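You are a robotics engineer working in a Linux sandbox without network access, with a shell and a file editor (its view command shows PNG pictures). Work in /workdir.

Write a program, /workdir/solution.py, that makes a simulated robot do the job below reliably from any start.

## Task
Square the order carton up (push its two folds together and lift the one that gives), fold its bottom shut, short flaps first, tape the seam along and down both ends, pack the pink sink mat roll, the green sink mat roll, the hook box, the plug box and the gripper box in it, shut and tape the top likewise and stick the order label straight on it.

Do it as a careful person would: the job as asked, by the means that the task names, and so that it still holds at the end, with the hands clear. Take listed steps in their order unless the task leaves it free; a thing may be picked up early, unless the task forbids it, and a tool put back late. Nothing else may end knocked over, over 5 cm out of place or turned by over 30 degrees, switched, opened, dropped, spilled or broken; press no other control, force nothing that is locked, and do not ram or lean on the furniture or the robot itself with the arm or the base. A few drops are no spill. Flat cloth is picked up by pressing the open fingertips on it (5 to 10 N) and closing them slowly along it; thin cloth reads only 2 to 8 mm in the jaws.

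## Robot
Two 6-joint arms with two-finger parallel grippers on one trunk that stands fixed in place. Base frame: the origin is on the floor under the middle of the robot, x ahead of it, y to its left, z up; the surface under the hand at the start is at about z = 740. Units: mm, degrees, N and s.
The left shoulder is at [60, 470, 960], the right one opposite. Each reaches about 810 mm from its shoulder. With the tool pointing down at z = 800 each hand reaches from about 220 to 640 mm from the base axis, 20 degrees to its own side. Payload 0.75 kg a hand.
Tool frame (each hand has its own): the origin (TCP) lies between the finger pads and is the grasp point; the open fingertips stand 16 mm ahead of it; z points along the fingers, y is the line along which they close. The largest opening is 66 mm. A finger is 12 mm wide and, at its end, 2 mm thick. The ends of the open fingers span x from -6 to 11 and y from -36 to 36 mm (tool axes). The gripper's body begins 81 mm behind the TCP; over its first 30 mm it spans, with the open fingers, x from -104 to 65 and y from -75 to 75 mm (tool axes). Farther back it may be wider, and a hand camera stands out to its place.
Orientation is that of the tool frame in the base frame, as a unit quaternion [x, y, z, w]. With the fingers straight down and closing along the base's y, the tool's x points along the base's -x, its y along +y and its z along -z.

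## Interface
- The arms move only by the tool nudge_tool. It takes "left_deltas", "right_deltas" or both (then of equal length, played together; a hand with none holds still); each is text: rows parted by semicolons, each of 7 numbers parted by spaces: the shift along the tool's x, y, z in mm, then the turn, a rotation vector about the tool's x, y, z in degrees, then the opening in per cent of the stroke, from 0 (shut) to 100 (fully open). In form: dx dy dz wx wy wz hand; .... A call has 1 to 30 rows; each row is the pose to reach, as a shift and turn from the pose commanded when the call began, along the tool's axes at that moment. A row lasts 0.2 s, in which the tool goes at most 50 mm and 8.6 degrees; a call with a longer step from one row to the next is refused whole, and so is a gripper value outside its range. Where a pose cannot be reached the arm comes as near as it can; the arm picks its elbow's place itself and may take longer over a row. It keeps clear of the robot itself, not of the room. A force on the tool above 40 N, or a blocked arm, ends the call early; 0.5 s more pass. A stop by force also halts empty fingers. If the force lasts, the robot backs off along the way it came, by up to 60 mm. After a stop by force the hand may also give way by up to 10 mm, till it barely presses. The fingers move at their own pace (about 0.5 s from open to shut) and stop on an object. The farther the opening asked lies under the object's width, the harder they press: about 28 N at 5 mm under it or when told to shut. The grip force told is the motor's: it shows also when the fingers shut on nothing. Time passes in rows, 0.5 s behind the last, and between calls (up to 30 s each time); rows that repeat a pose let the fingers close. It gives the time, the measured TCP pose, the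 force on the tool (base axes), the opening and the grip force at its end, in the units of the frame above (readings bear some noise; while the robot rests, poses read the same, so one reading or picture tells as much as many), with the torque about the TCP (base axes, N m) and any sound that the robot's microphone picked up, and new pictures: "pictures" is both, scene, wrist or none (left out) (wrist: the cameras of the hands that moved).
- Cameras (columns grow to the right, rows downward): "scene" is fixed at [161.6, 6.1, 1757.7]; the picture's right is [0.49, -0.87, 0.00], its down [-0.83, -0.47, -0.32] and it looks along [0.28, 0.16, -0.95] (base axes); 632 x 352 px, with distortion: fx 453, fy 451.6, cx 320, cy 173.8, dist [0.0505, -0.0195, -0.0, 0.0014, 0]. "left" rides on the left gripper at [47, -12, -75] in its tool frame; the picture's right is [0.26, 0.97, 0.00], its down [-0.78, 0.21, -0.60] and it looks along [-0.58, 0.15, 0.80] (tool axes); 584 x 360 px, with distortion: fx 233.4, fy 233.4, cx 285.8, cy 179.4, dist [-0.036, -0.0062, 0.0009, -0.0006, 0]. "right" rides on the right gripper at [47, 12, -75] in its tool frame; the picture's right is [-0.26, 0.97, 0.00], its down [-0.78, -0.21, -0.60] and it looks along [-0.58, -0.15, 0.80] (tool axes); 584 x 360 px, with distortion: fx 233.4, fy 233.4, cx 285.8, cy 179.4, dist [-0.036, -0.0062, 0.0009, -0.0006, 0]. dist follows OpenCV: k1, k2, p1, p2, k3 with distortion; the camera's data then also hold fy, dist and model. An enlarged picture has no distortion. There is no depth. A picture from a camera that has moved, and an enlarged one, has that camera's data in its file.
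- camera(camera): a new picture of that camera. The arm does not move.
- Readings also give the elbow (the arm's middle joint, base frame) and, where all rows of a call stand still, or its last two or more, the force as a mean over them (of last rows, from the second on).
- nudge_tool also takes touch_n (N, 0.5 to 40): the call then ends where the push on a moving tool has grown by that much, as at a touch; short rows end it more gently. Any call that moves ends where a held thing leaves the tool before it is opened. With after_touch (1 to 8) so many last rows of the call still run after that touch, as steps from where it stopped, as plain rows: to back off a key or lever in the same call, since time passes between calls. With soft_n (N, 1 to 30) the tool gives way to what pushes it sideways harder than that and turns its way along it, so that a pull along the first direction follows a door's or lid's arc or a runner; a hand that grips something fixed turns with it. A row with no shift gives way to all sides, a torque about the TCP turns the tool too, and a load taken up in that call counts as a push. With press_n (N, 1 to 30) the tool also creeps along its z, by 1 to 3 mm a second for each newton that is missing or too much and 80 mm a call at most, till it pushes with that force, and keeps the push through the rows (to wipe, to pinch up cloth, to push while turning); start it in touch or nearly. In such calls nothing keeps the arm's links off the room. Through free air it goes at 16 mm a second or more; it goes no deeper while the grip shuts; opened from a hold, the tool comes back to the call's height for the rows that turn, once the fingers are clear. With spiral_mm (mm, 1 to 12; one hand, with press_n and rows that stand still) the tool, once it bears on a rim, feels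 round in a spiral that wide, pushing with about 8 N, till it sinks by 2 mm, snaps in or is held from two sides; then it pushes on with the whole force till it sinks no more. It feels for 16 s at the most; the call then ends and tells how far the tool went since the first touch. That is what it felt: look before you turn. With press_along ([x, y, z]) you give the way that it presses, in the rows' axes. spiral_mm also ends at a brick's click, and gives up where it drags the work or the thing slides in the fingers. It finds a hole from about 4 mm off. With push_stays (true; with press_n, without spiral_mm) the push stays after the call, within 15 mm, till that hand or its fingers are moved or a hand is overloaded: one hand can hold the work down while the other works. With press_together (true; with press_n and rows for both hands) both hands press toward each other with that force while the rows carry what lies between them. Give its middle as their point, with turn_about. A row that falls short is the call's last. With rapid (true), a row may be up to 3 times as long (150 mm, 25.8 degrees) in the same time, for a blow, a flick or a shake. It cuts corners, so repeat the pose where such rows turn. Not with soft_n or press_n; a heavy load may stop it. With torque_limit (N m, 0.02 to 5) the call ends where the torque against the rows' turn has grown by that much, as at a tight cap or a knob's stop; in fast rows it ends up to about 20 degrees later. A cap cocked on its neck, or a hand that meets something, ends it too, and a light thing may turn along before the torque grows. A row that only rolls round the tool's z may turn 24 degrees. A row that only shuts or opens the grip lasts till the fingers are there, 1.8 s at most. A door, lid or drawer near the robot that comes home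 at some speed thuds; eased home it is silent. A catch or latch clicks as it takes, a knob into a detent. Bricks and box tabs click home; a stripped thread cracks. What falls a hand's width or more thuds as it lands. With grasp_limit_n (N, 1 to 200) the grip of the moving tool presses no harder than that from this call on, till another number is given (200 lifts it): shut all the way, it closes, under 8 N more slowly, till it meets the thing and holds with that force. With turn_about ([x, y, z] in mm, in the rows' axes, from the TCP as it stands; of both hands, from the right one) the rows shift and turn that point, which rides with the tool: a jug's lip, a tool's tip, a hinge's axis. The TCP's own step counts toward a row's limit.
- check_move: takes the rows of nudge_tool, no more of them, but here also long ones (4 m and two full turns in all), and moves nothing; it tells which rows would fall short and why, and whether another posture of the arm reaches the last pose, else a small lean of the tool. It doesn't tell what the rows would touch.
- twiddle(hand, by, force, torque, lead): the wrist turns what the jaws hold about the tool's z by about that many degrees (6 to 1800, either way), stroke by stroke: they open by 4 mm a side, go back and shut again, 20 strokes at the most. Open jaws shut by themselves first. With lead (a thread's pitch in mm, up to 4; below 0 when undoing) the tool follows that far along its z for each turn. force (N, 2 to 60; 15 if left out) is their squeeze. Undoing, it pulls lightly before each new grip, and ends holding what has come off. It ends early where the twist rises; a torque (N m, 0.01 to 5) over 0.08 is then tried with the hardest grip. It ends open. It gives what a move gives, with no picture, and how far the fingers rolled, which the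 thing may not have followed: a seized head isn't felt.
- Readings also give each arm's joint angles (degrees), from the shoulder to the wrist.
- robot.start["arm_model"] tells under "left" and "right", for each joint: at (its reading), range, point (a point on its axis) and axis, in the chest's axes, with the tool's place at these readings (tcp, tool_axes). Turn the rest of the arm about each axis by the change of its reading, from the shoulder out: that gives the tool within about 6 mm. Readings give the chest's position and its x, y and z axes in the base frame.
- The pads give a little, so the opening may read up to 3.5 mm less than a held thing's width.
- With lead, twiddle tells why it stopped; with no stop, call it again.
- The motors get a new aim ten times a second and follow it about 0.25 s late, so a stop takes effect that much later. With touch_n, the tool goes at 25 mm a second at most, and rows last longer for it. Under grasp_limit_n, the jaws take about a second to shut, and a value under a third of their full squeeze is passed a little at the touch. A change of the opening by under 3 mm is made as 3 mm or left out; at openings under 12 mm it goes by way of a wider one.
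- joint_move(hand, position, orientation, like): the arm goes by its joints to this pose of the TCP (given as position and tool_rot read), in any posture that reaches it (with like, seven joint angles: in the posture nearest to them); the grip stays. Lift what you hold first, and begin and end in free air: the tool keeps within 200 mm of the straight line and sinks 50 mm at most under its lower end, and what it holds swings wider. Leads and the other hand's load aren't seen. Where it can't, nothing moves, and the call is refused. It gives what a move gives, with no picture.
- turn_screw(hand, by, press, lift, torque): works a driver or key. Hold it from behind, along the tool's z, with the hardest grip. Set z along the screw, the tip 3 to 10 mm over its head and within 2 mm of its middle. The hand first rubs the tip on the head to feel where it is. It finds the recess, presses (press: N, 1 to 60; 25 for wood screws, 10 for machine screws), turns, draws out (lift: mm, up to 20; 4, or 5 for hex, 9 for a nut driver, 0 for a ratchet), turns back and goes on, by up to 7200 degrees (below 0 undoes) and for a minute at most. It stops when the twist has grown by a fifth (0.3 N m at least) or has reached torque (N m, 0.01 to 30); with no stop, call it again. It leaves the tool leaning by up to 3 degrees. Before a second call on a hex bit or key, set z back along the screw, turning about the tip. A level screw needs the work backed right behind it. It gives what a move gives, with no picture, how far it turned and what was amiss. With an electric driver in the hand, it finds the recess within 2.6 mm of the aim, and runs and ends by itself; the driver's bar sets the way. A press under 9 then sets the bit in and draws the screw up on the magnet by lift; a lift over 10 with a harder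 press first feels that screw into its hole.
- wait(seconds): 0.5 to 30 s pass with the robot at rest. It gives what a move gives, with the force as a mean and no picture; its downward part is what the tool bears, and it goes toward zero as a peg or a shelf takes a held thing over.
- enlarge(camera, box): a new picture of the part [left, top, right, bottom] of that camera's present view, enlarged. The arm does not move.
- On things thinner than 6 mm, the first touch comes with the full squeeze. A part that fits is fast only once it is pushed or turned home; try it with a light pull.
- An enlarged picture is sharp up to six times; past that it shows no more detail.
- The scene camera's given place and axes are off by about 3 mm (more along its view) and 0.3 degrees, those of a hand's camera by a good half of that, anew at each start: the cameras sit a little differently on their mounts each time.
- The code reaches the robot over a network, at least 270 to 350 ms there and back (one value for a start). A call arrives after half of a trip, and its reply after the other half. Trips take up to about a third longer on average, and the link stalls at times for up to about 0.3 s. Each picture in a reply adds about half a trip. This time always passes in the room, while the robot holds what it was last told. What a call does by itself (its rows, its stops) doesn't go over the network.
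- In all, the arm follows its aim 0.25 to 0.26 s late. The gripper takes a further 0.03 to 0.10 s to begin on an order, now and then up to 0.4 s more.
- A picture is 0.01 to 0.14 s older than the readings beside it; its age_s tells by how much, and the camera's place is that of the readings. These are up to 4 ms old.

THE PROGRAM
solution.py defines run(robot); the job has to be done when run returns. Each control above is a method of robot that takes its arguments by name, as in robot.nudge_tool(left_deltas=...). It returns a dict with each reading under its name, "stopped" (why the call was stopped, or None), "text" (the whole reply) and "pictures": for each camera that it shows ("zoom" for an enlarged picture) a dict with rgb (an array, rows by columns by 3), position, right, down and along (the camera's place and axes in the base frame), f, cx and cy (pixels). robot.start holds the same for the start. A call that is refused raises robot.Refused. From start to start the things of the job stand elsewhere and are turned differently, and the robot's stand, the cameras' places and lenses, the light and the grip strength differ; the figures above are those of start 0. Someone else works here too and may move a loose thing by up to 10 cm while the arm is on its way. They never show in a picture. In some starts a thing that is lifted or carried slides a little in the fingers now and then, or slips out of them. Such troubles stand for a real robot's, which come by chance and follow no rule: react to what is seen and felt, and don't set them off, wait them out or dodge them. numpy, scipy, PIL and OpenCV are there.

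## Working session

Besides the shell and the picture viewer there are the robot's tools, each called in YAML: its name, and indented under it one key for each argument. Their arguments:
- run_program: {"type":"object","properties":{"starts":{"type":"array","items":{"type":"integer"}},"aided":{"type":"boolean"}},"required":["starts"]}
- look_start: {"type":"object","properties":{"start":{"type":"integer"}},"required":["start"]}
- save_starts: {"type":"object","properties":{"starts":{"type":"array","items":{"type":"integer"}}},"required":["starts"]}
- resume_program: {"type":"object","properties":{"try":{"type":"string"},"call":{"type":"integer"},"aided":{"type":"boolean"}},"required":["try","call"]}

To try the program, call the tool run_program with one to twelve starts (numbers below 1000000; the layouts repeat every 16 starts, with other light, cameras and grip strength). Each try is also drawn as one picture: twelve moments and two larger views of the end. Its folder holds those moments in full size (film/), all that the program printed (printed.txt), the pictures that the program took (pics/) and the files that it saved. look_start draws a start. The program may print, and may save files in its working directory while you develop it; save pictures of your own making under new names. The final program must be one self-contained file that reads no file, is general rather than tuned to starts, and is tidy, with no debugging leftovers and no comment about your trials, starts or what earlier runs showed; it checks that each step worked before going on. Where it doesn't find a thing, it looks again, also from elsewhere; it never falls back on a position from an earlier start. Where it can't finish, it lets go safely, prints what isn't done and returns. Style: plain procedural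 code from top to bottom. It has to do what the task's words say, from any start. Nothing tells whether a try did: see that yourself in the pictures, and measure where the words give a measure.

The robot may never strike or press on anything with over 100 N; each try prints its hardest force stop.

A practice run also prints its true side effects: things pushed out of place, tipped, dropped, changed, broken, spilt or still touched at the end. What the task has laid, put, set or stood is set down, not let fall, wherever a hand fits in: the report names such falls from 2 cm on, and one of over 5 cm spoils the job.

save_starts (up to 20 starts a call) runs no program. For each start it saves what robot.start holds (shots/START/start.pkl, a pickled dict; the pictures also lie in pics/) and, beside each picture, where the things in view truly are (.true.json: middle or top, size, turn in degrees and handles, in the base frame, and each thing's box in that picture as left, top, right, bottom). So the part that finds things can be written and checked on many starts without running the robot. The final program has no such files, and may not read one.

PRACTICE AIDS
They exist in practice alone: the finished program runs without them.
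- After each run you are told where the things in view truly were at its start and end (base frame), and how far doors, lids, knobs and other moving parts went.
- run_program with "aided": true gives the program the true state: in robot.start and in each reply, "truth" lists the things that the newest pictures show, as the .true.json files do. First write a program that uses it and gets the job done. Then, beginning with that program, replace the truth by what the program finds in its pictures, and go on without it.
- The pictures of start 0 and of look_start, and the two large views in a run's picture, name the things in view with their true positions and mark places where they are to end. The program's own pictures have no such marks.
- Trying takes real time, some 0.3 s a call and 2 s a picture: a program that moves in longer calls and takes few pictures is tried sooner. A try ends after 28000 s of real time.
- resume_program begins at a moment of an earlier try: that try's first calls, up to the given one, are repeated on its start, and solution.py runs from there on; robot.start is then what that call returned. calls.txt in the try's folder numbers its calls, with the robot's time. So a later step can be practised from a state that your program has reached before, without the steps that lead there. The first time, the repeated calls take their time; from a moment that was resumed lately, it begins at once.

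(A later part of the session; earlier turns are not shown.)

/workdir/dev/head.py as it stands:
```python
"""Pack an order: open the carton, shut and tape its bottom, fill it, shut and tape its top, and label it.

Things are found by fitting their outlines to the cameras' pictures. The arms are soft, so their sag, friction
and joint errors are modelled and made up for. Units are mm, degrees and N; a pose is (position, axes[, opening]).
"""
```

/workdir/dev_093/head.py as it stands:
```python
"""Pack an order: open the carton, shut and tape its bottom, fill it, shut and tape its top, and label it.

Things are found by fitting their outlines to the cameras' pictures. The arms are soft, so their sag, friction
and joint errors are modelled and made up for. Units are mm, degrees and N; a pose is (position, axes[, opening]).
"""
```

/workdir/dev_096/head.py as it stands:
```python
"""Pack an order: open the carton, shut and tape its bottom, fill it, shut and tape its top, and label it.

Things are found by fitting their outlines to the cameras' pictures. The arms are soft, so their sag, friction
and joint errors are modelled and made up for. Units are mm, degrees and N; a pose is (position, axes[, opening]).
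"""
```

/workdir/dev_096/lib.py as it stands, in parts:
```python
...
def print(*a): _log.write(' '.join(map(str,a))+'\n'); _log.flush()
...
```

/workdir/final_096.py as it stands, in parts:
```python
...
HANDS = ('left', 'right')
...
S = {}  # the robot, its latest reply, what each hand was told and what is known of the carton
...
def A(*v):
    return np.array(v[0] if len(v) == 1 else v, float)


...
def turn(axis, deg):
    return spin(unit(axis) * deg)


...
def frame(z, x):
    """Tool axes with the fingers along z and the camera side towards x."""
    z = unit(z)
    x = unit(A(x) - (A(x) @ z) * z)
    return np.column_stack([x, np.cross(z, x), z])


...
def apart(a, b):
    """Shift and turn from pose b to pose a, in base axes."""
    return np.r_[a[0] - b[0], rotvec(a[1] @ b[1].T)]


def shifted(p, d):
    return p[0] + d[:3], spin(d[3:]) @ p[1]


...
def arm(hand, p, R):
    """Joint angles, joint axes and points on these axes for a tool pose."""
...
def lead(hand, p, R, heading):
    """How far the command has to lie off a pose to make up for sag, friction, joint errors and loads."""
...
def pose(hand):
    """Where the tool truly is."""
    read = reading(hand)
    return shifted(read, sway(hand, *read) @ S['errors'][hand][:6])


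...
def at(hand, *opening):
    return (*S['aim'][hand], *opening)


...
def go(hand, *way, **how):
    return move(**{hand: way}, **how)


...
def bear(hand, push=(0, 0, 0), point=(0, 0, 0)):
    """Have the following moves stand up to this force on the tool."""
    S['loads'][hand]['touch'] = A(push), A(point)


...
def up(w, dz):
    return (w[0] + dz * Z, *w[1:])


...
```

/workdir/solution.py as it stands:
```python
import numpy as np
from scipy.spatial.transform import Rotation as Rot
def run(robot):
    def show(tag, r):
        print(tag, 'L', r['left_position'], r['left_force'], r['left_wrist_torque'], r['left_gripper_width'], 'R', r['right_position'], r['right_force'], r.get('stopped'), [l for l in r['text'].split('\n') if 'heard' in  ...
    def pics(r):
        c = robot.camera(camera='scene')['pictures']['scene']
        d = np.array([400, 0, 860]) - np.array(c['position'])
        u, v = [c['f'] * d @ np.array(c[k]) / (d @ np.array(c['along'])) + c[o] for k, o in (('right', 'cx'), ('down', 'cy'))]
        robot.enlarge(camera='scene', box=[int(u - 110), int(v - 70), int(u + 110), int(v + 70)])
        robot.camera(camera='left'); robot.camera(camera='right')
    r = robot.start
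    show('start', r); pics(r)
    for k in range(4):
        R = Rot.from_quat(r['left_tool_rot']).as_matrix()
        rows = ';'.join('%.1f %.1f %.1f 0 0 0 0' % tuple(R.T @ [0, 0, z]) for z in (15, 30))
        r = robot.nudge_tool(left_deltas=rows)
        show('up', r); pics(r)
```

```bash
cd /workdir && ls runs/097_start113/pics | grep png | sort -V | tr '\n' ' '; python3 mont.py pics/m.png 3 1.0 $(ls runs/097_start113/pics/*.png | sort -V | grep -E "zoom|left|right" | head -9); sed -n 1,400p dev/core.py
```

```text
1018_scene.png 1019_zoom.png 1020_left.png 1021_right.png 1023_scene.png 1024_zoom.png 1025_left.png 1026_right.png 1028_scene.png 1029_zoom.png 1030_left.png 1031_right.png 1033_scene.png 1034_zoom.png 1035_left.png 1036_right.png 1038_scene.png 1039_zoom.png 1040_left.png 1041_right.png import contextlib
import re

import cv2
import numpy as np
from scipy.spatial.transform import Rotation

X, Y, Z = np.eye(3)
HANDS = ('left', 'right')
SIDE = {'left': 1, 'right': -1}
S = {}  # the robot, its latest reply, what each hand was told and what is known of the carton


class Trouble(Exception):
    """A step did not work."""


def require(condition, trouble):
    if not condition:
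        raise Trouble(trouble)


# ---------------------------------------------------------------- geometry

def A(*v):
    return np.array(v[0] if len(v) == 1 else v, float)


def norm(v):
    return float(np.linalg.norm(v))


def unit(v):
    return A(v) / norm(v)


def sin(deg):
    return np.sin(np.radians(deg))


def cos(deg):
    return np.cos(np.radians(deg))


def spin(vector):
    return Rotation.from_rotvec(np.radians(vector)).as_matrix()


def turn(axis, deg):
    return spin(unit(axis) * deg)


def rotvec(R):
    return np.degrees(Rotation.from_matrix(R).as_rotvec())


def frame(z, x):
    """Tool axes with the fingers along z and the camera side towards x."""
    z = unit(z)
    x = unit(A(x) - (A(x) @ z) * z)
    return np.column_stack([x, np.cross(z, x), z])


def between(a, b, t):
    return a[0] + (b[0] - a[0]) * t, a[1] @ spin(rotvec(a[1].T @ b[1]) * t)


def apart(a, b):
    """Shift and turn from pose b to pose a, in base axes."""
    return np.r_[a[0] - b[0], rotvec(a[1] @ b[1].T)]


def shifted(p, d):
    return p[0] + d[:3], spin(d[3:]) @ p[1]


def wrap(deg, period=360):
    return (deg + period / 2) % period - period / 2


def limited(v, most):
    return v * min(1, most / max(norm(v), 1e-9))


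# ---------------------------------------------------------------- the arms

# Degrees of sag per metre of lever (elbow, wrist, TCP) and of friction, for each joint.
SAG = A([[0, 0, 0], [3.0, -1.0, 1.0], [0, 3.7, 0.2], [0, 0, 1.5], [0, 0, 2.0], [0, 0, 0]])
SAG_AT_REST = A(0, -0.7, 0.6, 0, 0, 0)
FRICTION = A(0.27, 0.58, 0.52, 0.28, 0.19, 0.37)
YIELD = A(1.1, 0.24, 0.33, 0.75, 1.5, 5.0)  # degrees per N m
MOST_LEAD = 57  # an arm that trails its command by much more counts as blocked
UPPER_ARM, FOREARM, WRIST = 305.9, 300.0, 199.7


def reach(hand, p, R):
    """How far the wrist stands from the shoulder."""
    return norm(p - WRIST * R[:, 2] - S['shoulder'][hand])


def arm(hand, p, R):
    """Joint angles, joint axes and points on these axes for a tool pose."""
    shoulder, wrist = S['shoulder'][hand], p - WRIST * R[:, 2]
    v = wrist - shoulder
    d = min(norm(v), UPPER_ARM + FOREARM - 1)
    waist = np.arctan2(v[1], v[0])
    out, side = A(np.cos(waist), np.sin(waist), 0), A(-np.sin(waist), np.cos(waist), 0)
    upper = np.arctan2(v @ out, v[2]) - np.arccos((UPPER_ARM ** 2 + d * d - FOREARM ** 2) / (2 * UPPER_ARM * d))
    elbow = shoulder + UPPER_ARM * (np.sin(upper) * out + np.cos(upper) * Z)
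    fore = unit(wrist - elbow)
    F = np.column_stack([np.cross(side, fore), side, fore])
    M = F.T @ R
    roll, pitch = np.arctan2(M[1, 2], M[0, 2]), np.arccos(np.clip(M[2, 2], -1, 1))
    q = np.degrees([waist, upper, np.arctan2(fore @ out, fore[2]) - upper, roll, pitch, np.arctan2(M[2, 1], -M[2, 0])])
    axes = A(Z, side, side, fore, F @ A(-np.sin(roll), np.cos(roll), 0), R[:, 2])
    return q, axes, A(shoulder, shoulder, elbow, wrist, wrist, wrist)


def tool_at(hand, q):
    upper = turn(Z, q[0]) @ turn(Y, q[1])
    fore = upper @ turn(Y, q[2])
    R = fore @ turn(Z, q[3]) @ turn(Y, q[4]) @ turn(Z, q[5])
    return S['shoulder'][hand] + UPPER_ARM * upper[:, 2] + FOREARM * fore[:, 2] + WRIST * R[:, 2], R


def sway(hand, p, R):
    """The tool's shift and turn for one degree of each joint."""
    _, axes, points = arm(hand, p, R)
    return np.vstack([np.radians(np.cross(axes, p - points)).T, axes.T])


def lead(hand, p, R, heading):
    """How far the command has to lie off a pose to make up for sag, friction, joint errors and loads."""
    _, axes, points = arm(hand, p, R)
    levers = A([[np.cross(m - o, Z) @ a for m in (points[2], points[3], p)] for a, o in zip(axes, points)])
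    dq = (SAG * levers).sum(1) / 1000 + SAG_AT_REST + FRICTION * heading - S['errors'][hand][:6]
    for push, point in S['loads'][hand].values():
        dq -= YIELD * (np.cross(p + R @ point - points, push) * axes).sum(1) / 1000
    return sway(hand, p, R) @ dq


def reading(hand):
    return A(S['reply'][hand + '_position']), Rotation.from_quat(S['reply'][hand + '_tool_rot']).as_matrix()


def pose(hand):
    """Where the tool truly is."""
    read = reading(hand)
    return shifted(read, sway(hand, *read) @ S['errors'][hand][:6])


def width(hand):
    return S['reply'][hand + '_gripper_width']


def at(hand, *opening):
    return (*S['aim'][hand], *opening)


def miss(hand):
    return pose(hand)[0] - S['aim'][hand][0]


def begin(robot):
    S.update({'robot': robot, 'reply': robot.start, 'heard': [], 'upright': False, 'gun drift': np.zeros(3)})
    S['shoulder'] = {h: A(robot.start['chest position']) + A(robot.start['arm_model'][h]['point'][1]) for h in HANDS}
    S['errors'] = {'scene': np.zeros(6), 'left': np.zeros(12), 'right': np.zeros(12)}
    S['lens'] = robot.start['pictures']['scene']
    S['aim'] = {h: pose(h) for h in HANDS}
    S['told'] = {h: reading(h) for h in HANDS}
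    S['opening'] = {h: 100 for h in HANDS}
    S['loads'] = {h: {} for h in HANDS}
    for key in ('heading', 'trim', 'push'):
        S[key] = {h: np.zeros(6) for h in HANDS}


def reachable(hand, p, R, near):
    """Joint angles for the pose, on from the ones given, that keep clear of the joints' stops."""
    q = near + wrap(arm(hand, p, R)[0] - near)
    return np.clip(q, (-170, -100, 12, -166, 0, -170), (170, 68.5, 174, 166, 123, 170))


def strain(hand, p, R):
    """A measure of how awkward a pose is for the arm."""
    q = arm(hand, p, R)[0]
    over = A(q[1] - 64, abs(q[3]) - 70, 25 - q[4], abs(q[5]) - 155, reach(hand, p, R) - 580)
    return np.maximum(over, 0).sum() + abs(q[5]) / 40


def shortfall(hand, p, R):
    """How far the arm stays short of a pose."""
    return norm(apart(tool_at(hand, reachable(hand, p, R, np.zeros(6))), (p, R)))


def curve(hand, a, b):
    """The way from pose a to pose b; the wrist rolls the long way round where its stop is in the way."""
    rolls = np.unwrap([arm(hand, *between(a, b, t))[0][5] for t in np.linspace(0, 1, 9)], period=360)
    extra = wrap(rolls[-1]) - rolls[-1]
    return lambda t: (between(a, b, t)[0], between(a, b, t)[1] @ turn(Z, extra * t))


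def path_rows(ways, step, deg):
    """Cut the hands' ways into rows; all hands pass their waypoints together."""
    rows = {h: [] for h in ways}
    last, opening = {h: S['aim'][h] for h in ways}, dict(S['opening'])
    for k in range(max(map(len, ways.values()))):
        goal = {h: way[min(k, len(way) - 1)] for h, way in ways.items()}
        curves = {h: curve(h, last[h], goal[h]) for h in ways}
        gaps = [10 * apart(c(0.1), c(0)) for c in curves.values()]
        count = int(max(1, *[np.ceil(max(norm(g[:3]) / step, norm(g[3:]) / deg) - 1e-6) for g in gaps]))
        for h in ways:
            opening[h] = goal[h][2] if len(goal[h]) > 2 else opening[h]
            rows[h] += [(*curves[h]((i + 1) / count), opening[h]) for i in range(count)]
        last = goal
    return rows


def send(rows, options, restore=True):
    """Send commanded poses, 30 rows a call. Tells why the arms stopped, if they did.

    A stop leaves both arms where they are, so an arm that was only holding on is given its command again.
    """
    fine = {h: [] for h in rows}
    last = {h: S['told'][h] for h in rows}
    for k in range(len(next(iter(rows.values())))):
        gaps = [apart(rows[h][k], last[h]) for h in rows]
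        count = int(max(1, *[np.ceil(max(norm(g[:3]) / 48, norm(g[3:]) / 8.4)) for g in gaps]))
        for h in rows:
            fine[h] += [(*between(last[h], rows[h][k], (i + 1) / count), rows[h][k][2]) for i in range(count)]
            last[h] = rows[h][k]
    for first in range(0, len(next(iter(fine.values()))), 30):
        call = dict(options)
        for h in rows:
            p0, R0 = S['told'][h]
            part = fine[h][first:first + 30]
            call[h + '_deltas'] = ';'.join(' '.join('%.3f' % v for v in (*(R0.T @ (p - p0)), *rotvec(R0.T @ R), g))
                                           for p, R, g in part)
            S['told'][h], S['opening'][h] = part[-1][:2], part[-1][2]
        S['reply'] = S['robot'].nudge_tool(**call)
        S['heard'] += re.findall(r'\b(rip|snap|thud)\b', S['reply']['text'])
        stopped = S['reply']['stopped']
        if stopped:
            holding_on = {h: [(*S['told'][h], S['opening'][h])] for h in HANDS if h not in rows}
            S['told'] = {h: reading(h) for h in HANDS}
            if holding_on and restore:
                send(holding_on, {}, restore=False)
            return stopped
        if 'out of reach' in S['reply']['text']:
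            S['told'].update({h: shifted(pose(h), lead(h, *pose(h), S['heading'][h])) for h in rows})
            return 'out of reach'
    return None


def move(step=30, deg=7, hold=0, give=None, fix=0, free=None, options={}, **ways):
    """Take the hands through their waypoints (position, axes[, opening]).

    In free air (give=None) the error left at the end trims the following commands, and is
    corrected up to `fix` times. In touch, at most `give` mm of it are added as a push.
    """
    rows, told = path_rows(ways, step, deg), {h: [] for h in ways}
    for h in ways:
        if give is None:
            S['push'][h] = np.zeros(6)
        before, joints = arm(h, *pose(h))[0], arm(h, *S['told'][h])[0]
        for p, R, g in rows[h]:
            if reach(h, p, R) > 594:
                print('REACH', h, round(reach(h, p, R)))
            q = arm(h, p, R)[0]
            S['heading'][h] = np.clip(S['heading'][h] + wrap(q - before) / 0.15, -1, 1)
            before = q
            ahead = lead(h, p, R, S['heading'][h]) + S['trim'][h] + S['push'][h]
            joints = reachable(h, *shifted((p, R), ahead * min(1, MOST_LEAD / norm(ahead[:3]))), joints)
            told[h].append((*tool_at(h, joints), g))
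        told[h] += told[h][-1:] * hold
        S['aim'][h] = rows[h][-1][:2]
    stopped = send(told, options)
    for h in ways:
        error = apart(S['aim'][h], pose(h))
        if stopped:
            print('STOP', stopped)
            S['aim'][h], S['push'][h], S['trim'][h] = pose(h), np.zeros(6), np.zeros(6)
        elif give is None:
            if norm(error[:3]) > 15:
                print('MISS', h, np.round(error), np.round(force(h)), S['reply']['text'][:200])
            S['trim'][h] = S['trim'][h] + np.r_[limited(error[:3], 8), limited(error[3:], 2)]
        else:
            if free is not None:
                error[:3] -= (error[:3] @ free) * free
            push = S['push'][h] + error
            S['push'][h] = np.r_[limited(push[:3], give), limited(push[3:], give / 8)]
    off = [h for h in ways if norm(miss(h)) > 2]
    if fix and off and not stopped:
        return move(give=give, fix=fix - 1, free=free, **{h: [at(h)] for h in off})
    return not stopped


def go(hand, *way, **how):
    return move(**{hand: way}, **how)


def swing(hand, goal):
    """Waypoints to a pose along which all joints turn evenly, but the tool does not dip."""
    a, b = arm(hand, *S['aim'][hand])[0], arm(hand, *goal[:2])[0]
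    count = int(norm(b - a) // 7) + 2
    way = [(*tool_at(hand, q), *goal[2:]) for q in np.linspace(a, b, count)]
    return [up(w, max(0, z - w[0][2])) for w, z in zip(way, np.linspace(way[0][0][2], way[-1][0][2], count))][1:]


def grip(hand, opening, **options):
    send({hand: [(*S['told'][hand], opening)] * 2}, options)


def bear(hand, push=(0, 0, 0), point=(0, 0, 0)):
    """Have the following moves stand up to this force on the tool."""
    S['loads'][hand]['touch'] = A(push), A(point)


def wait(seconds):
    S['reply'] = S['robot'].wait(seconds=seconds)


def up(w, dz):
    return (w[0] + dz * Z, *w[1:])


def back(w, d):
    return (w[0] - d * w[1][:, 2], *w[1:])


def tip(point, R, *opening):
    """The pose that has the middle between the fingertips at this point."""
    return (A(point) - 16 * R[:, 2], R, *opening)
```

View /workdir/pics/m.png

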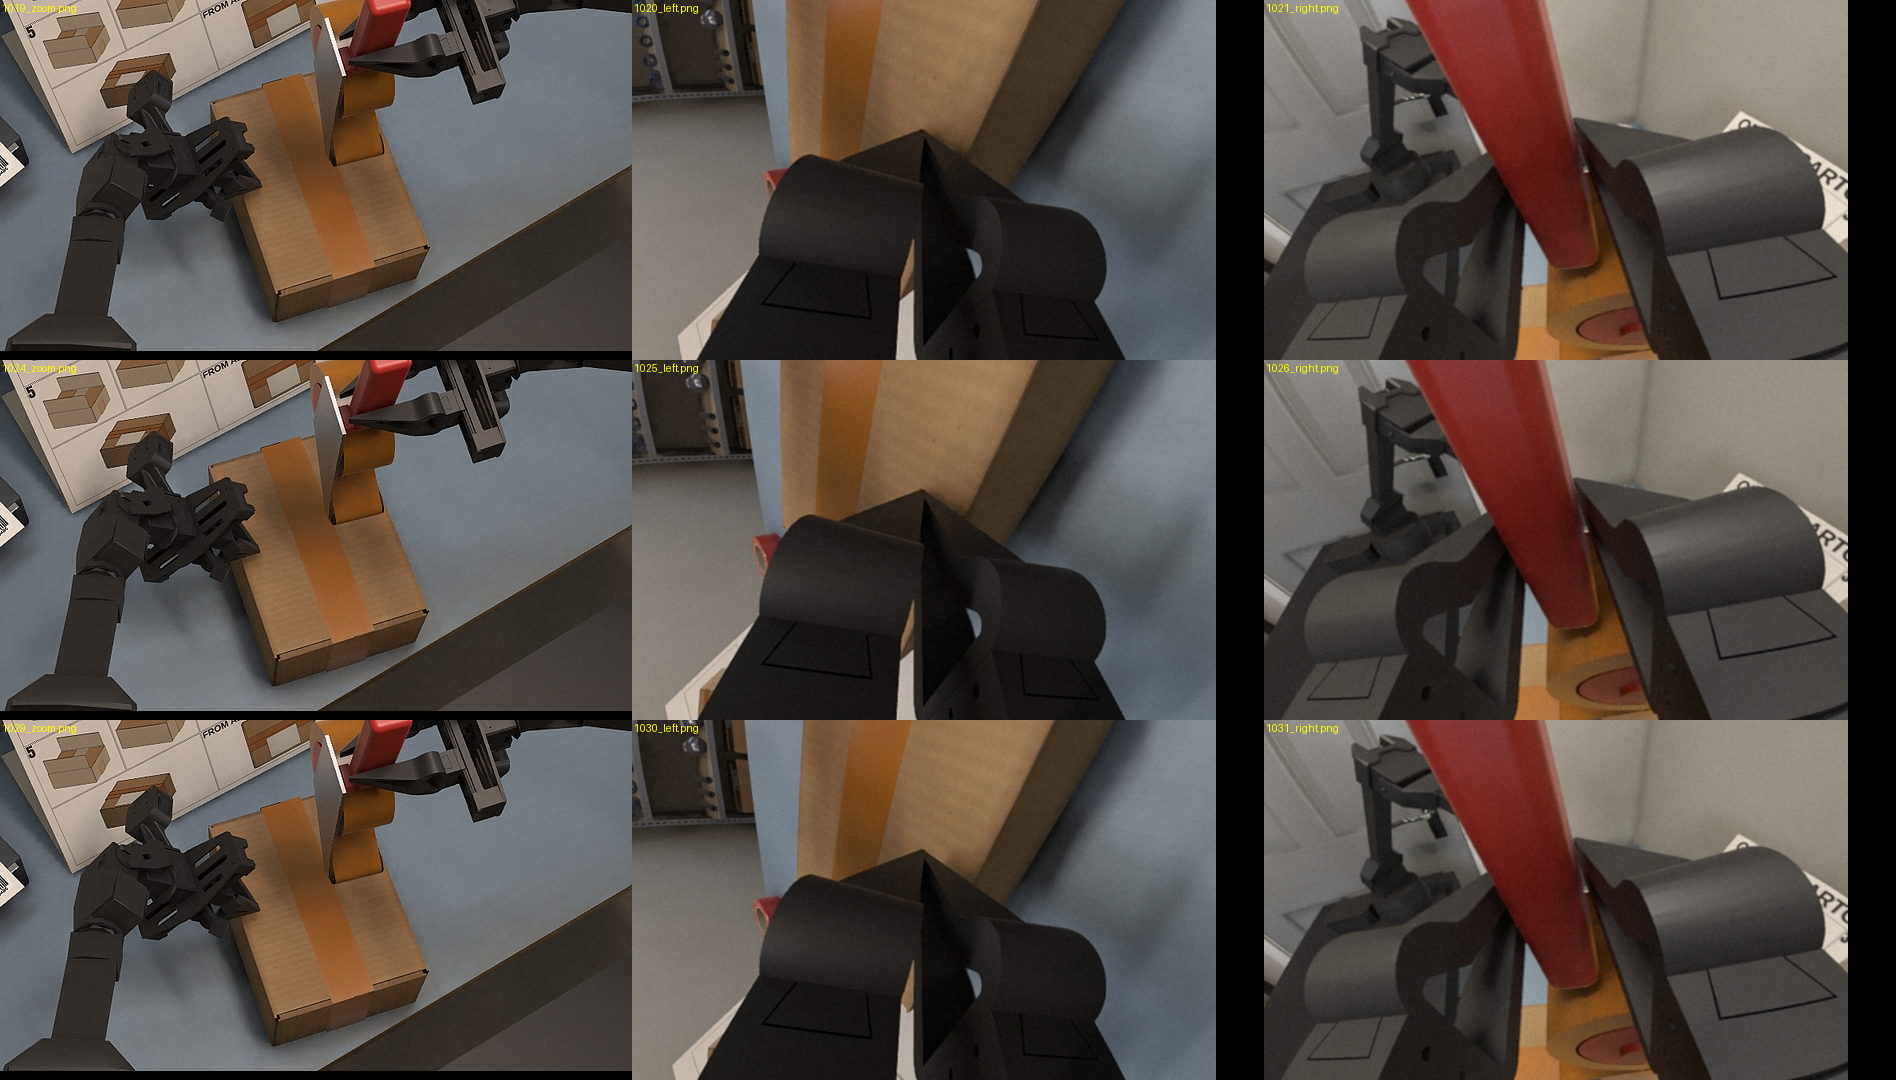

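```bash
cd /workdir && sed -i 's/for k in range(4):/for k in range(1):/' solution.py
```

```text
(no output)
```

resume_program:
  try: "096_start113"
  call: 954

```text
start 113: the program ran to its end; ended at 1745 s after 9 calls; force stops 0; side effects: order carton front top is still touched; order gun is still touched; picture: runs/098_start113/film.png
truly, at the start (base frame, mm): order carton middle [396.0, 90.0, 742.0], turned -93.0 degrees; sink mat roll middle [464.0, 300.0, 760.0], turned -169.0 degrees; order carton inside top [351.0, 92.0, 828.0], turned -93.0 degrees; sink mat roll middle [427.0, 418.0, 760.0], turned 2.0 degrees; hook box middle [350.0, -241.0, 757.0], turned -23.0 degrees; plug box middle [447.0, -239.0, 757.0], turned -1.0 degrees; gripper box middle [533.0, -232.0, 755.0], turned 5.0 degrees; order label middle [646.0, 315.0, 815.0], turned -77.0 degrees; order carton back wall middle [388.0, -80.0, 752.0], turned to 178.0 degrees (shut 90.0, open 0.0); order carton back bottom flap middle [294.0, -76.0, 752.0], turned to 0.0 degrees (shut 90.0, open 0.0); order carton back top flap middle [482.0, -84.0, 752.0], turned to 0.0 degrees (shut 90.0, open 0.0); order carton left wall middle [397.0, 125.0, 749.0], turned to 2.0 degrees (shut 90.0, open 0.0); order carton front bottom flap middle [302.0, 94.0, 742.0], turned to 0.0 degrees (shut 90.0, open 0.0); order carton left bottom flap middle [308.0, 129.0, 749.0], turned to 0.0 degrees (shut 90.0, open 0.0); order carton left top flap middle [487.0, 121.0, 749.0], turned to 0.0 degrees (shut 90.0, open 0.0); order carton front top flap middle [490.0, 86.0, 742.0], turned to 0.0 degrees (shut 90.0, open 0.0)
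truly, at the end (base frame, mm): order carton middle [429.0, 99.0, 956.0], turned -14.0 degrees; order label middle [646.0, 315.0, 815.0], turned -77.0 degrees; order carton front top flap middle [416.0, 42.0, 987.0], turned to 90.2 degrees (shut 90.0, open 0.0); red tape gun middle [401.0, -25.0, 1127.0], turned -19.0 degrees; order carton right top flap middle [482.0, -16.0, 964.0], turned to 90.0 degrees (shut 90.0, open 0.0); order carton left top flap middle [330.0, 23.0, 969.0], turned to 90.0 degrees (shut 90.0, open 0.0); order carton back top flap middle [396.0, -37.0, 953.0], turned to 90.2 degrees (shut 90.0, open 0.0); order carton right wall middle [527.0, -8.0, 919.0], turned to 89.6 degrees (shut 90.0, open 0.0); order carton left wall middle [291.0, 51.0, 928.0], turned to 89.6 degrees (shut 90.0, open 0.0); order carton back wall middle [389.0, -56.0, 890.0], turned to 90.4 degrees (shut 90.0, open 0.0); leaflet middle [715.0, -6.0, 873.0], turned -90.0 degrees; label feeder middle [671.0, 321.0, 777.0], turned -77.0 degrees
truly, parts that move: order carton back wall turns from 90 (shut) to 0 (open) degrees: 178 at the start, 90.4 to 178 on the way, 90.4 at the end; order carton back bottom flap turns from 90 (shut) to 0 (open) degrees: 0 at the start, 0 to 0 on the way, 0 at the end; order carton back top flap turns from 90 (shut) to 0 (open) degrees: 0 at the start, 0 to 90.2 on the way, 90.2 at the end; order carton left wall turns from 90 (shut) to 0 (open) degrees: 2 at the start, 2 to 89.6 on the way, 89.6 at the end; order carton front bottom flap turns from 90 (shut) to 0 (open) degrees: 0 at the start, 0 to 0 on the way, 0 at the end; order carton left bottom flap turns from 90 (shut) to 0 (open) degrees: 0 at the start, 0 to 0 on the way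, 0 at the end; order carton left top flap turns from 90 (shut) to 0 (open) degrees: 0 at the start, 0 to 90 on the way, 90 at the end; order carton front top flap turns from 90 (shut) to 0 (open) degrees: 0 at the start, 0 to 90.3 on the way, 90.2 at the end
start L [430.0, 65.4, 975.1] [3.5, -1.4, -7.1] [0.22, -0.08, -0.06] 0.0 R [373.7, -0.9, 1177.2] [-0.2, 1.1, -7.5] None []
up L [430.2, 66.8, 999.2] [0.3, 0.3, -10.2] [0.31, -0.27, -0.03] 0.0 R [373.5, -1.7, 1180.9] [0.3, 0.0, -5.5] None []
```

```bash
cd /workdir && python3 - <<'E'
from PIL import Image, ImageDraw
import glob,re
def fs(run,k): return sorted(glob.glob(f'runs/{run}/pics/*_{k}.png'),key=lambda f:int(re.findall(r'(\d+)_[a-z]+\.png',f)[0]))
W=Image.new('RGB',(1800,1300))
a=fs('097_start113','left'); b=fs('098_start113','left')
for k,f in enumerate([a[0],a[-1],b[0]]):
    im=Image.open(f).convert('RGB').crop((215,70,365,220)).resize((600,600),Image.BICUBIC)
    im=im.point(lambda v:min(255,int(255*(v/255)**0.7)))
    ImageDraw.Draw(im).text((4,4),f,fill=(255,255,0)); W.paste(im,(600*k,0))
W.paste(Image.open(fs('098_start113','zoom')[0]).convert('RGB').resize((1200,670)),(0,610))
W.paste(Image.open(b[0]).convert('RGB'),(1210,610))
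W.save('pics/m.png')
E
```

```text
(no output)
```

View /workdir/pics/m.png

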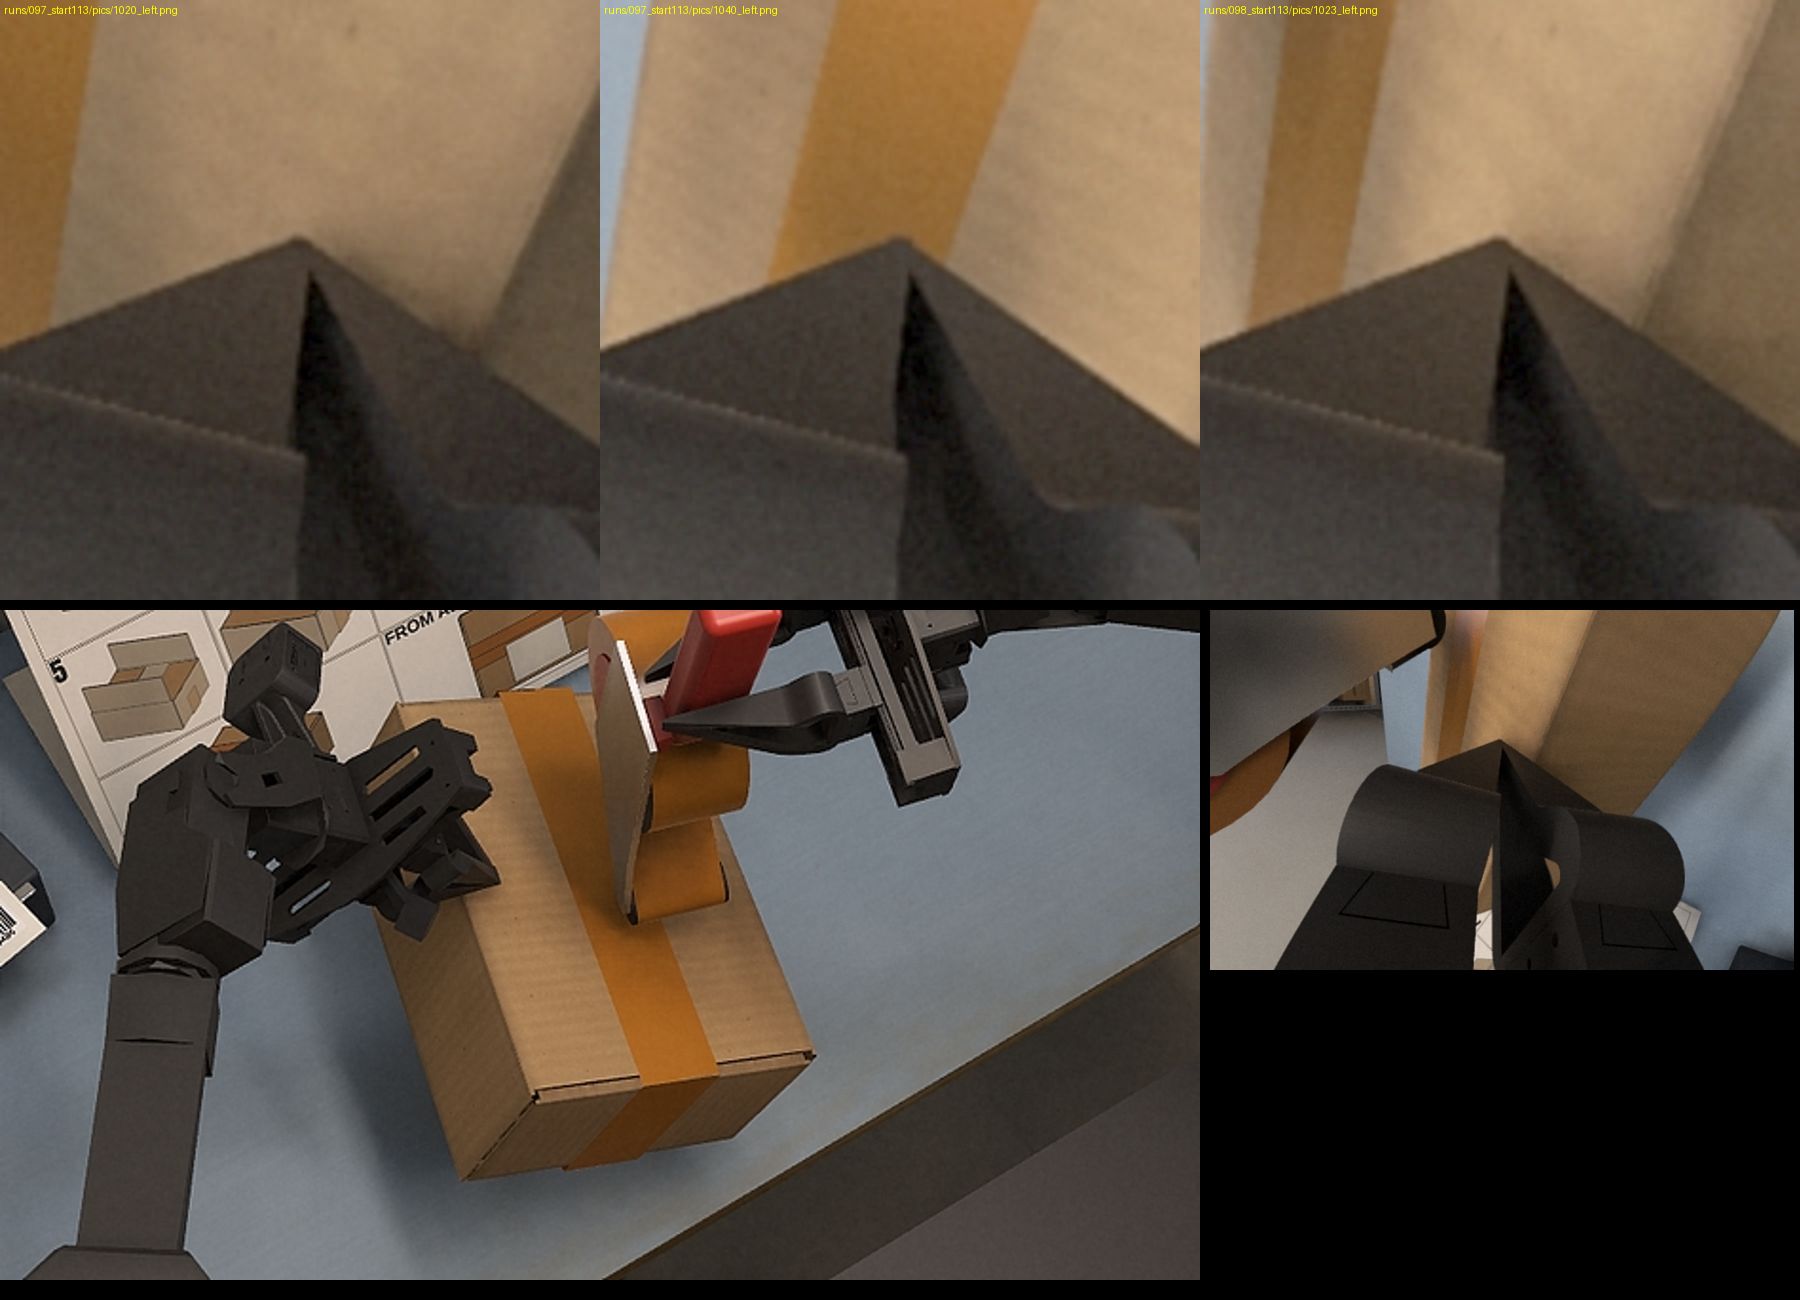

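```bash
cd /workdir && cat > /tmp/hook.py <<'E'
import sys
open('solution.py','w').write('''import numpy as np
from scipy.spatial.transform import Rotation as Rot
def run(robot):
    def show(tag, r):
        print(tag, 'L', r['left_position'], r['left_force'], r['left_wrist_torque'], r['left_gripper_width'], r.get('stopped'))
    r = robot.start
    show('start', r)
    for plan in %s:
        R = Rot.from_quat(r['left_tool_rot']).as_matrix()
        rows = ';'.join('%%.1f %%.1f %%.1f 0 0 0 %%d' %% (*(R.T @ [0, 0, z] - [0, 0, b]), g) for z, b, g in plan)
        r = robot.nudge_tool(left_deltas=rows)
        show(str(plan[-1]), r)
''' % sys.argv[1])
E
python3 /tmp/hook.py "[[(22,0,0),(45,0,0),(60,0,0),(75,0,0),(90,0,0)],[(35,0,0),(70,0,0)]]"
```

```text
(no output)
```

resume_program:
  try: "096_start113"
  call: 952

```text
start 113: the program ran to its end; ended at 1740 s after 2 calls; force stops 0; side effects: order gun is still touched; picture: runs/099_start113/film.png
truly, at the start (base frame, mm): order carton middle [396.0, 90.0, 742.0], turned -93.0 degrees; sink mat roll middle [464.0, 300.0, 760.0], turned -169.0 degrees; order carton inside top [351.0, 92.0, 828.0], turned -93.0 degrees; sink mat roll middle [427.0, 418.0, 760.0], turned 2.0 degrees; hook box middle [350.0, -241.0, 757.0], turned -23.0 degrees; plug box middle [447.0, -239.0, 757.0], turned -1.0 degrees; gripper box middle [533.0, -232.0, 755.0], turned 5.0 degrees; order label middle [646.0, 315.0, 815.0], turned -77.0 degrees; order carton back wall middle [388.0, -80.0, 752.0], turned to 178.0 degrees (shut 90.0, open 0.0); order carton back bottom flap middle [294.0, -76.0, 752.0], turned to 0.0 degrees (shut 90.0, open 0.0); order carton back top flap middle [482.0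, -84.0, 752.0], turned to 0.0 degrees (shut 90.0, open 0.0); order carton left wall middle [397.0, 125.0, 749.0], turned to 2.0 degrees (shut 90.0, open 0.0); order carton front bottom flap middle [302.0, 94.0, 742.0], turned to 0.0 degrees (shut 90.0, open 0.0); order carton left bottom flap middle [308.0, 129.0, 749.0], turned to 0.0 degrees (shut 90.0, open 0.0); order carton left top flap middle [487.0, 121.0, 749.0], turned to 0.0 degrees (shut 90.0, open 0.0); order carton front top flap middle [490.0, 86.0, 742.0], turned to 0.0 degrees (shut 90.0, open 0.0)
truly, at the end (base frame, mm): order carton middle [427.0, 80.0, 792.0], turned -13.0 degrees; order label middle [646.0, 315.0, 815.0], turned -77.0 degrees; red tape gun middle [401.0, -24.0, 1122.0], turned -21.0 degrees; order carton front top flap middle [417.0, 38.0, 843.0], turned to 90.3 degrees (shut 90.0, open 0.0); order carton left top flap middle [331.0, 13.0, 839.0], turned to 90.0 degrees (shut 90.0, open 0.0); order carton back top flap middle [398.0, -47.0, 843.0], turned to 90.2 degrees (shut 90.0, open 0.0); order carton left wall middle [289.0, 23.0, 792.0], turned to 89.6 degrees (shut 90.0, open 0.0); leaflet middle [715.0, -6.0, 873.0], turned -90.0 degrees; label feeder middle [671.0, 321.0, 777.0], turned -77.0 degrees
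truly, parts that move: order carton back wall turns from 90 (shut) to 0 (open) degrees: 178 at the start, 178 to 178 on the way, 178 at the end; order carton back bottom flap turns from 90 (shut) to 0 (open) degrees: 0 at the start, 0 to 0 on the way, 0 at the end; order carton back top flap turns from 90 (shut) to 0 (open) degrees: 0 at the start, 0 to 90.2 on the way, 90.2 at the end; order carton left wall turns from 90 (shut) to 0 (open) degrees: 2 at the start, 2 to 89.6 on the way, 89.6 at the end; order carton front bottom flap turns from 90 (shut) to 0 (open) degrees: 0 at the start, 0 to 0 on the way, 0 at the end; order carton left bottom flap turns from 90 (shut) to 0 (open) degrees: 0 at the start, 0 to 0 on the way, 0 at the end; order carton left top flap turns from 90 (shut) to 0 (open) degrees: 0 at the start, 0 to 90 on the way, 90 at the end; order carton front top flap turns from 90 (shut) to 0 (open) degrees: 0 at the start, 0 to 90.3 on the way, 90.3 at the end
start L [431.9, 60.9, 849.6] [-3.0, 5.1, 19.1] [-0.19, 0.07, -0.04] 0.0 None
(90, 0, 0) L [426.9, 67.8, 898.0] [-0.3, 1.5, -3.0] [-0.08, -0.07, 0.0] 0.0 None
(70, 0, 0) L [426.0, 68.4, 967.5] [-0.1, 0.1, -3.2] [-0.06, -0.03, 0.01] 0.0 None
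```

```bash
cd /workdir && python3 /tmp/hook.py "[[(0,0,0)],[(-15,0,0),(-30,0,0),(-45,0,0),(-55,0,0)],[(0,7,0),(0,14,0),(0,21,0),(0,28,0),(0,35,0)],[(20,0,0),(40,0,0),(60,0,0)]]"
```

```text
(no output)
```

resume_program:
  try: "096_start113"
  call: 953

```text
start 113: the program ran to its end; ended at 1744 s after 4 calls; force stops 0; side effects: order carton front top is still touched; order gun is still touched; picture: runs/100_start113/film.png
truly, at the start (base frame, mm): order carton middle [396.0, 90.0, 742.0], turned -93.0 degrees; sink mat roll middle [464.0, 300.0, 760.0], turned -169.0 degrees; order carton inside top [351.0, 92.0, 828.0], turned -93.0 degrees; sink mat roll middle [427.0, 418.0, 760.0], turned 2.0 degrees; hook box middle [350.0, -241.0, 757.0], turned -23.0 degrees; plug box middle [447.0, -239.0, 757.0], turned -1.0 degrees; gripper box middle [533.0, -232.0, 755.0], turned 5.0 degrees; order label middle [646.0, 315.0, 815.0], turned -77.0 degrees; order carton back wall middle [388.0, -80.0, 752.0], turned to 178.0 degrees (shut 90.0, open 0.0); order carton back bottom flap middle [294.0, -76.0, 752.0], turned to 0.0 degrees (shut 90.0, open 0.0); order carton back top flap middle [482.0, -84.0, 752.0], turned to 0.0 degrees (shut 90.0, open 0.0); order carton left wall middle [397.0, 125.0, 749.0], turned to 2.0 degrees (shut 90.0, open 0.0); order carton front bottom flap middle [302.0, 94.0, 742.0], turned to 0.0 degrees (shut 90.0, open 0.0); order carton left bottom flap middle [308.0, 129.0, 749.0], turned to 0.0 degrees (shut 90.0, open 0.0); order carton left top flap middle [487.0, 121.0, 749.0], turned to 0.0 degrees (shut 90.0, open 0.0); order carton front top flap middle [490.0, 86.0, 742.0], turned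 to 0.0 degrees (shut 90.0, open 0.0)
truly, at the end (base frame, mm): order carton middle [433.0, 115.0, 878.0], turned -14.0 degrees; order carton inside top [415.0, 53.0, 805.0], turned -14.0 degrees; order label middle [646.0, 315.0, 815.0], turned -77.0 degrees; order carton front top flap middle [420.0, 58.0, 909.0], turned to 90.2 degrees (shut 90.0, open 0.0); red tape gun middle [401.0, -24.0, 1124.0], turned -19.0 degrees; order carton right top flap middle [486.0, 1.0, 887.0], turned to 90.0 degrees (shut 90.0, open 0.0); order carton left top flap middle [334.0, 39.0, 892.0], turned to 90.0 degrees (shut 90.0, open 0.0); order carton back top flap middle [400.0, -21.0, 877.0], turned to 90.2 degrees (shut 90.0, open 0.0); order carton left wall middle [295.0, 66.0, 850.0], turned to 89.6 degrees (shut 90.0, open 0.0); order carton back wall middle [393.0, -42.0, 814.0], turned to 90.4 degrees (shut 90.0, open 0.0); leaflet middle [715.0, -6.0, 873.0], turned -90.0 degrees; label feeder middle [671.0, 321.0, 777.0], turned -77.0 degrees
truly, parts that move: order carton back wall turns from 90 (shut) to 0 (open) degrees: 178 at the start, 90.4 to 178 on the way, 90.4 at the end; order carton back bottom flap turns from 90 (shut) to 0 (open) degrees: 0 at the start, 0 to 0 on the way, 0 at the end; order carton back top flap turns from 90 (shut) to 0 (open) degrees: 0 at the start, 0 to 90.2 on the way, 90.2 at the end; order carton left wall turns from 90 (shut) to 0 (open) degrees: 2 at the start, 2 to 89.6 on the way, 89.6 at the end; order carton front bottom flap turns from 90 (shut) to 0 (open) degrees: 0 at the start, 0 to 0 on the way, 0 at the end; order carton left bottom flap turns from 90 (shut) to 0 (open) degrees: 0 at the start, 0 to 0 on the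 way, 0 at the end; order carton left top flap turns from 90 (shut) to 0 (open) degrees: 0 at the start, 0 to 90 on the way, 90 at the end; order carton front top flap turns from 90 (shut) to 0 (open) degrees: 0 at the start, 0 to 90.3 on the way, 90.2 at the end
start L [430.5, 63.0, 896.8] [0.9, 0.1, -6.4] [-0.06, -0.23, -0.07] 0.0 None
(0, 0, 0) L [430.6, 62.9, 897.6] [2.7, -0.8, -6.4] [-0.04, -0.17, -0.08] 0.0 None
(-55, 0, 0) L [435.0, 59.6, 865.1] [1.1, 1.0, 2.0] [0.11, 0.27, -0.09] 0.0 None
(0, 35, 0) L [434.6, 77.7, 873.8] [6.3, -6.1, -5.9] [-0.13, -0.14, 0.09] 0.0 None
(60, 0, 0) L [432.5, 83.4, 922.8] [0.4, -0.2, -8.5] [0.19, -0.16, 0.03] 0.0 None
```

```bash
cd /workdir && cat > /tmp/hook2.py <<'E'
import sys
src=open('final_096.py').read()
src=src[:src.index('def run(robot):')]
src+='''def run(robot):
    S.update({'robot': robot, 'reply': robot.start, 'heard': []})
    S['shoulder'] = {'left': A(60, 470, 960), 'right': A(60, -470, 960)}
    S['errors'] = {'scene': np.zeros(6), 'left': np.zeros(12), 'right': np.zeros(12)}
    for key in ('heading', 'trim', 'push'):
        S[key] = {h: np.zeros(6) for h in HANDS}
    S['loads'] = {h: {} for h in HANDS}
    S['opening'] = {h: 0 for h in HANDS}
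    S['aim'] = {h: pose(h) for h in HANDS}
    S['aim']['left'] = (A(431.9, 60.9, 849.6), turn(turn(Z, -13) @ X, -45) @ frame(-Z, -turn(Z, -13) @ X))
    flat = at('left')
    S['heading']['left'] = np.sign(arm('left', *flat)[0] - arm('left', *up(flat, 4))[0])
    bear('left', 10 * Z, 16 * Z)
    S['told'] = {h: shifted(at(h), lead(h, *at(h), S['heading'][h])) for h in HANDS}
    print('lead', np.round(apart(S['told']['left'], flat), 1), 'off', np.round(apart(pose('left'), flat), 1))
    real = robot.nudge_tool
    def show():
        r = S['reply']
        print(r['left_position'], r['left_force'], r['left_wrist_torque'], np.round(apart(pose('left'), flat), 1))
''' + ''.join('    %s\n'%l for l in sys.argv[1].split(';')) + '''    show()
    go('left', up(at('left'), 60), give=0)
    show()
'''
open('solution.py','w').write(src)
E
python3 /tmp/hook2.py "bear('left');go('left', up(at('left'), 60), step=15, give=0)"; python3 -c "import ast;ast.parse(open('solution.py').read())"
```

```text
(no output)
```

resume_program:
  try: "096_start113"
  call: 952

```text
start 113: the program ran to its end; ended at 1739 s after 2 calls; force stops 0; side effects: order carton front top is still touched; order gun is still touched; picture: runs/101_start113/film.png
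truly, at the start (base frame, mm): order carton middle [396.0, 90.0, 742.0], turned -93.0 degrees; sink mat roll middle [464.0, 300.0, 760.0], turned -169.0 degrees; order carton inside top [351.0, 92.0, 828.0], turned -93.0 degrees; sink mat roll middle [427.0, 418.0, 760.0], turned 2.0 degrees; hook box middle [350.0, -241.0, 757.0], turned -23.0 degrees; plug box middle [447.0, -239.0, 757.0], turned -1.0 degrees; gripper box middle [533.0, -232.0, 755.0], turned 5.0 degrees; order label middle [646.0, 315.0, 815.0], turned -77.0 degrees; order carton back wall middle [388.0, -80.0, 752.0], turned to 178.0 degrees (shut 90.0, open 0.0); order carton back bottom flap middle [294.0, -76.0, 752.0], turned to 0.0 degrees (shut 90.0, open 0.0); order carton back top flap middle [482.0, -84.0, 752.0], turned to 0.0 degrees (shut 90.0, open 0.0); order carton left wall middle [397.0, 125.0, 749.0], turned to 2.0 degrees (shut 90.0, open 0.0); order carton front bottom flap middle [302.0, 94.0, 742.0], turned to 0.0 degrees (shut 90.0, open 0.0); order carton left bottom flap middle [308.0, 129.0, 749.0], turned to 0.0 degrees (shut 90.0, open 0.0); order carton left top flap middle [487.0, 121.0, 749.0], turned to 0.0 degrees (shut 90.0, open 0.0); order carton front top flap middle [490.0, 86.0, 742.0], turned to 0.0 degrees (shut 90.0, open 0.0)
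truly, at the end (base frame, mm): order carton middle [436.0, 91.0, 906.0], turned -14.0 degrees; order carton inside top [417.0, 29.0, 833.0], turned -14.0 degrees; order label middle [646.0, 315.0, 815.0], turned -77.0 degrees; order carton front top flap middle [423.0, 34.0, 937.0], turned to 90.3 degrees (shut 90.0, open 0.0); red tape gun middle [401.0, -24.0, 1122.0], turned -21.0 degrees; order carton right top flap middle [489.0, -23.0, 915.0], turned to 90.0 degrees (shut 90.0, open 0.0); order carton left top flap middle [337.0, 15.0, 921.0], turned to 90.0 degrees (shut 90.0, open 0.0); order carton back top flap middle [403.0, -45.0, 906.0], turned to 90.2 degrees (shut 90.0, open 0.0); order carton left wall middle [297.0, 42.0, 879.0], turned to 89.6 degrees (shut 90.0, open 0.0); leaflet middle [715.0, -6.0, 873.0], turned -90.0 degrees; label feeder middle [671.0, 321.0, 777.0], turned -77.0 degrees
truly, parts that move: order carton back wall turns from 90 (shut) to 0 (open) degrees: 178 at the start, 178 to 178 on the way, 178 at the end; order carton back bottom flap turns from 90 (shut) to 0 (open) degrees: 0 at the start, 0 to 0 on the way, 0 at the end; order carton back top flap turns from 90 (shut) to 0 (open) degrees: 0 at the start, 0 to 90.2 on the way, 90.2 at the end; order carton left wall turns from 90 (shut) to 0 (open) degrees: 2 at the start, 2 to 89.6 on the way, 89.6 at the end; order carton front bottom flap turns from 90 (shut) to 0 (open) degrees: 0 at the start, 0 to 0 on the way, 0 at the end; order carton left bottom flap turns from 90 (shut) to 0 (open) degrees: 0 at the start, 0 to 0 on the way, 0 at the end; order carton left top flap turns from 90 (shut) to 0 (open) degrees: 0 at the start, 0 to 90 on the way, 90 at the end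; order carton front top flap turns from 90 (shut) to 0 (open) degrees: 0 at the start, 0 to 90.3 on the way, 90.3 at the end
lead [ -3.6   4.6 -11.1   1.2   0.4  -0.1] off [ 0.   0.   0.   1.9  0.7 -1.9]
[435.1, 59.7, 895.1] [0.1, 0.5, -6.6] [-0.13, -0.35, -0.01] [ 3.2 -1.2 45.5  3.2  0.8 -2.4]
[436.6, 59.6, 950.5] [0.2, -0.3, -8.3] [0.19, -0.15, 0.02] [  4.7  -1.3 100.9   3.8   1.3  -2.3]
```

```bash
cd /workdir && python3 /tmp/hook2.py "bear('left');go('left', up(back(at('left'), 30), 40), step=10, give=0)"
```

```text
(no output)
```

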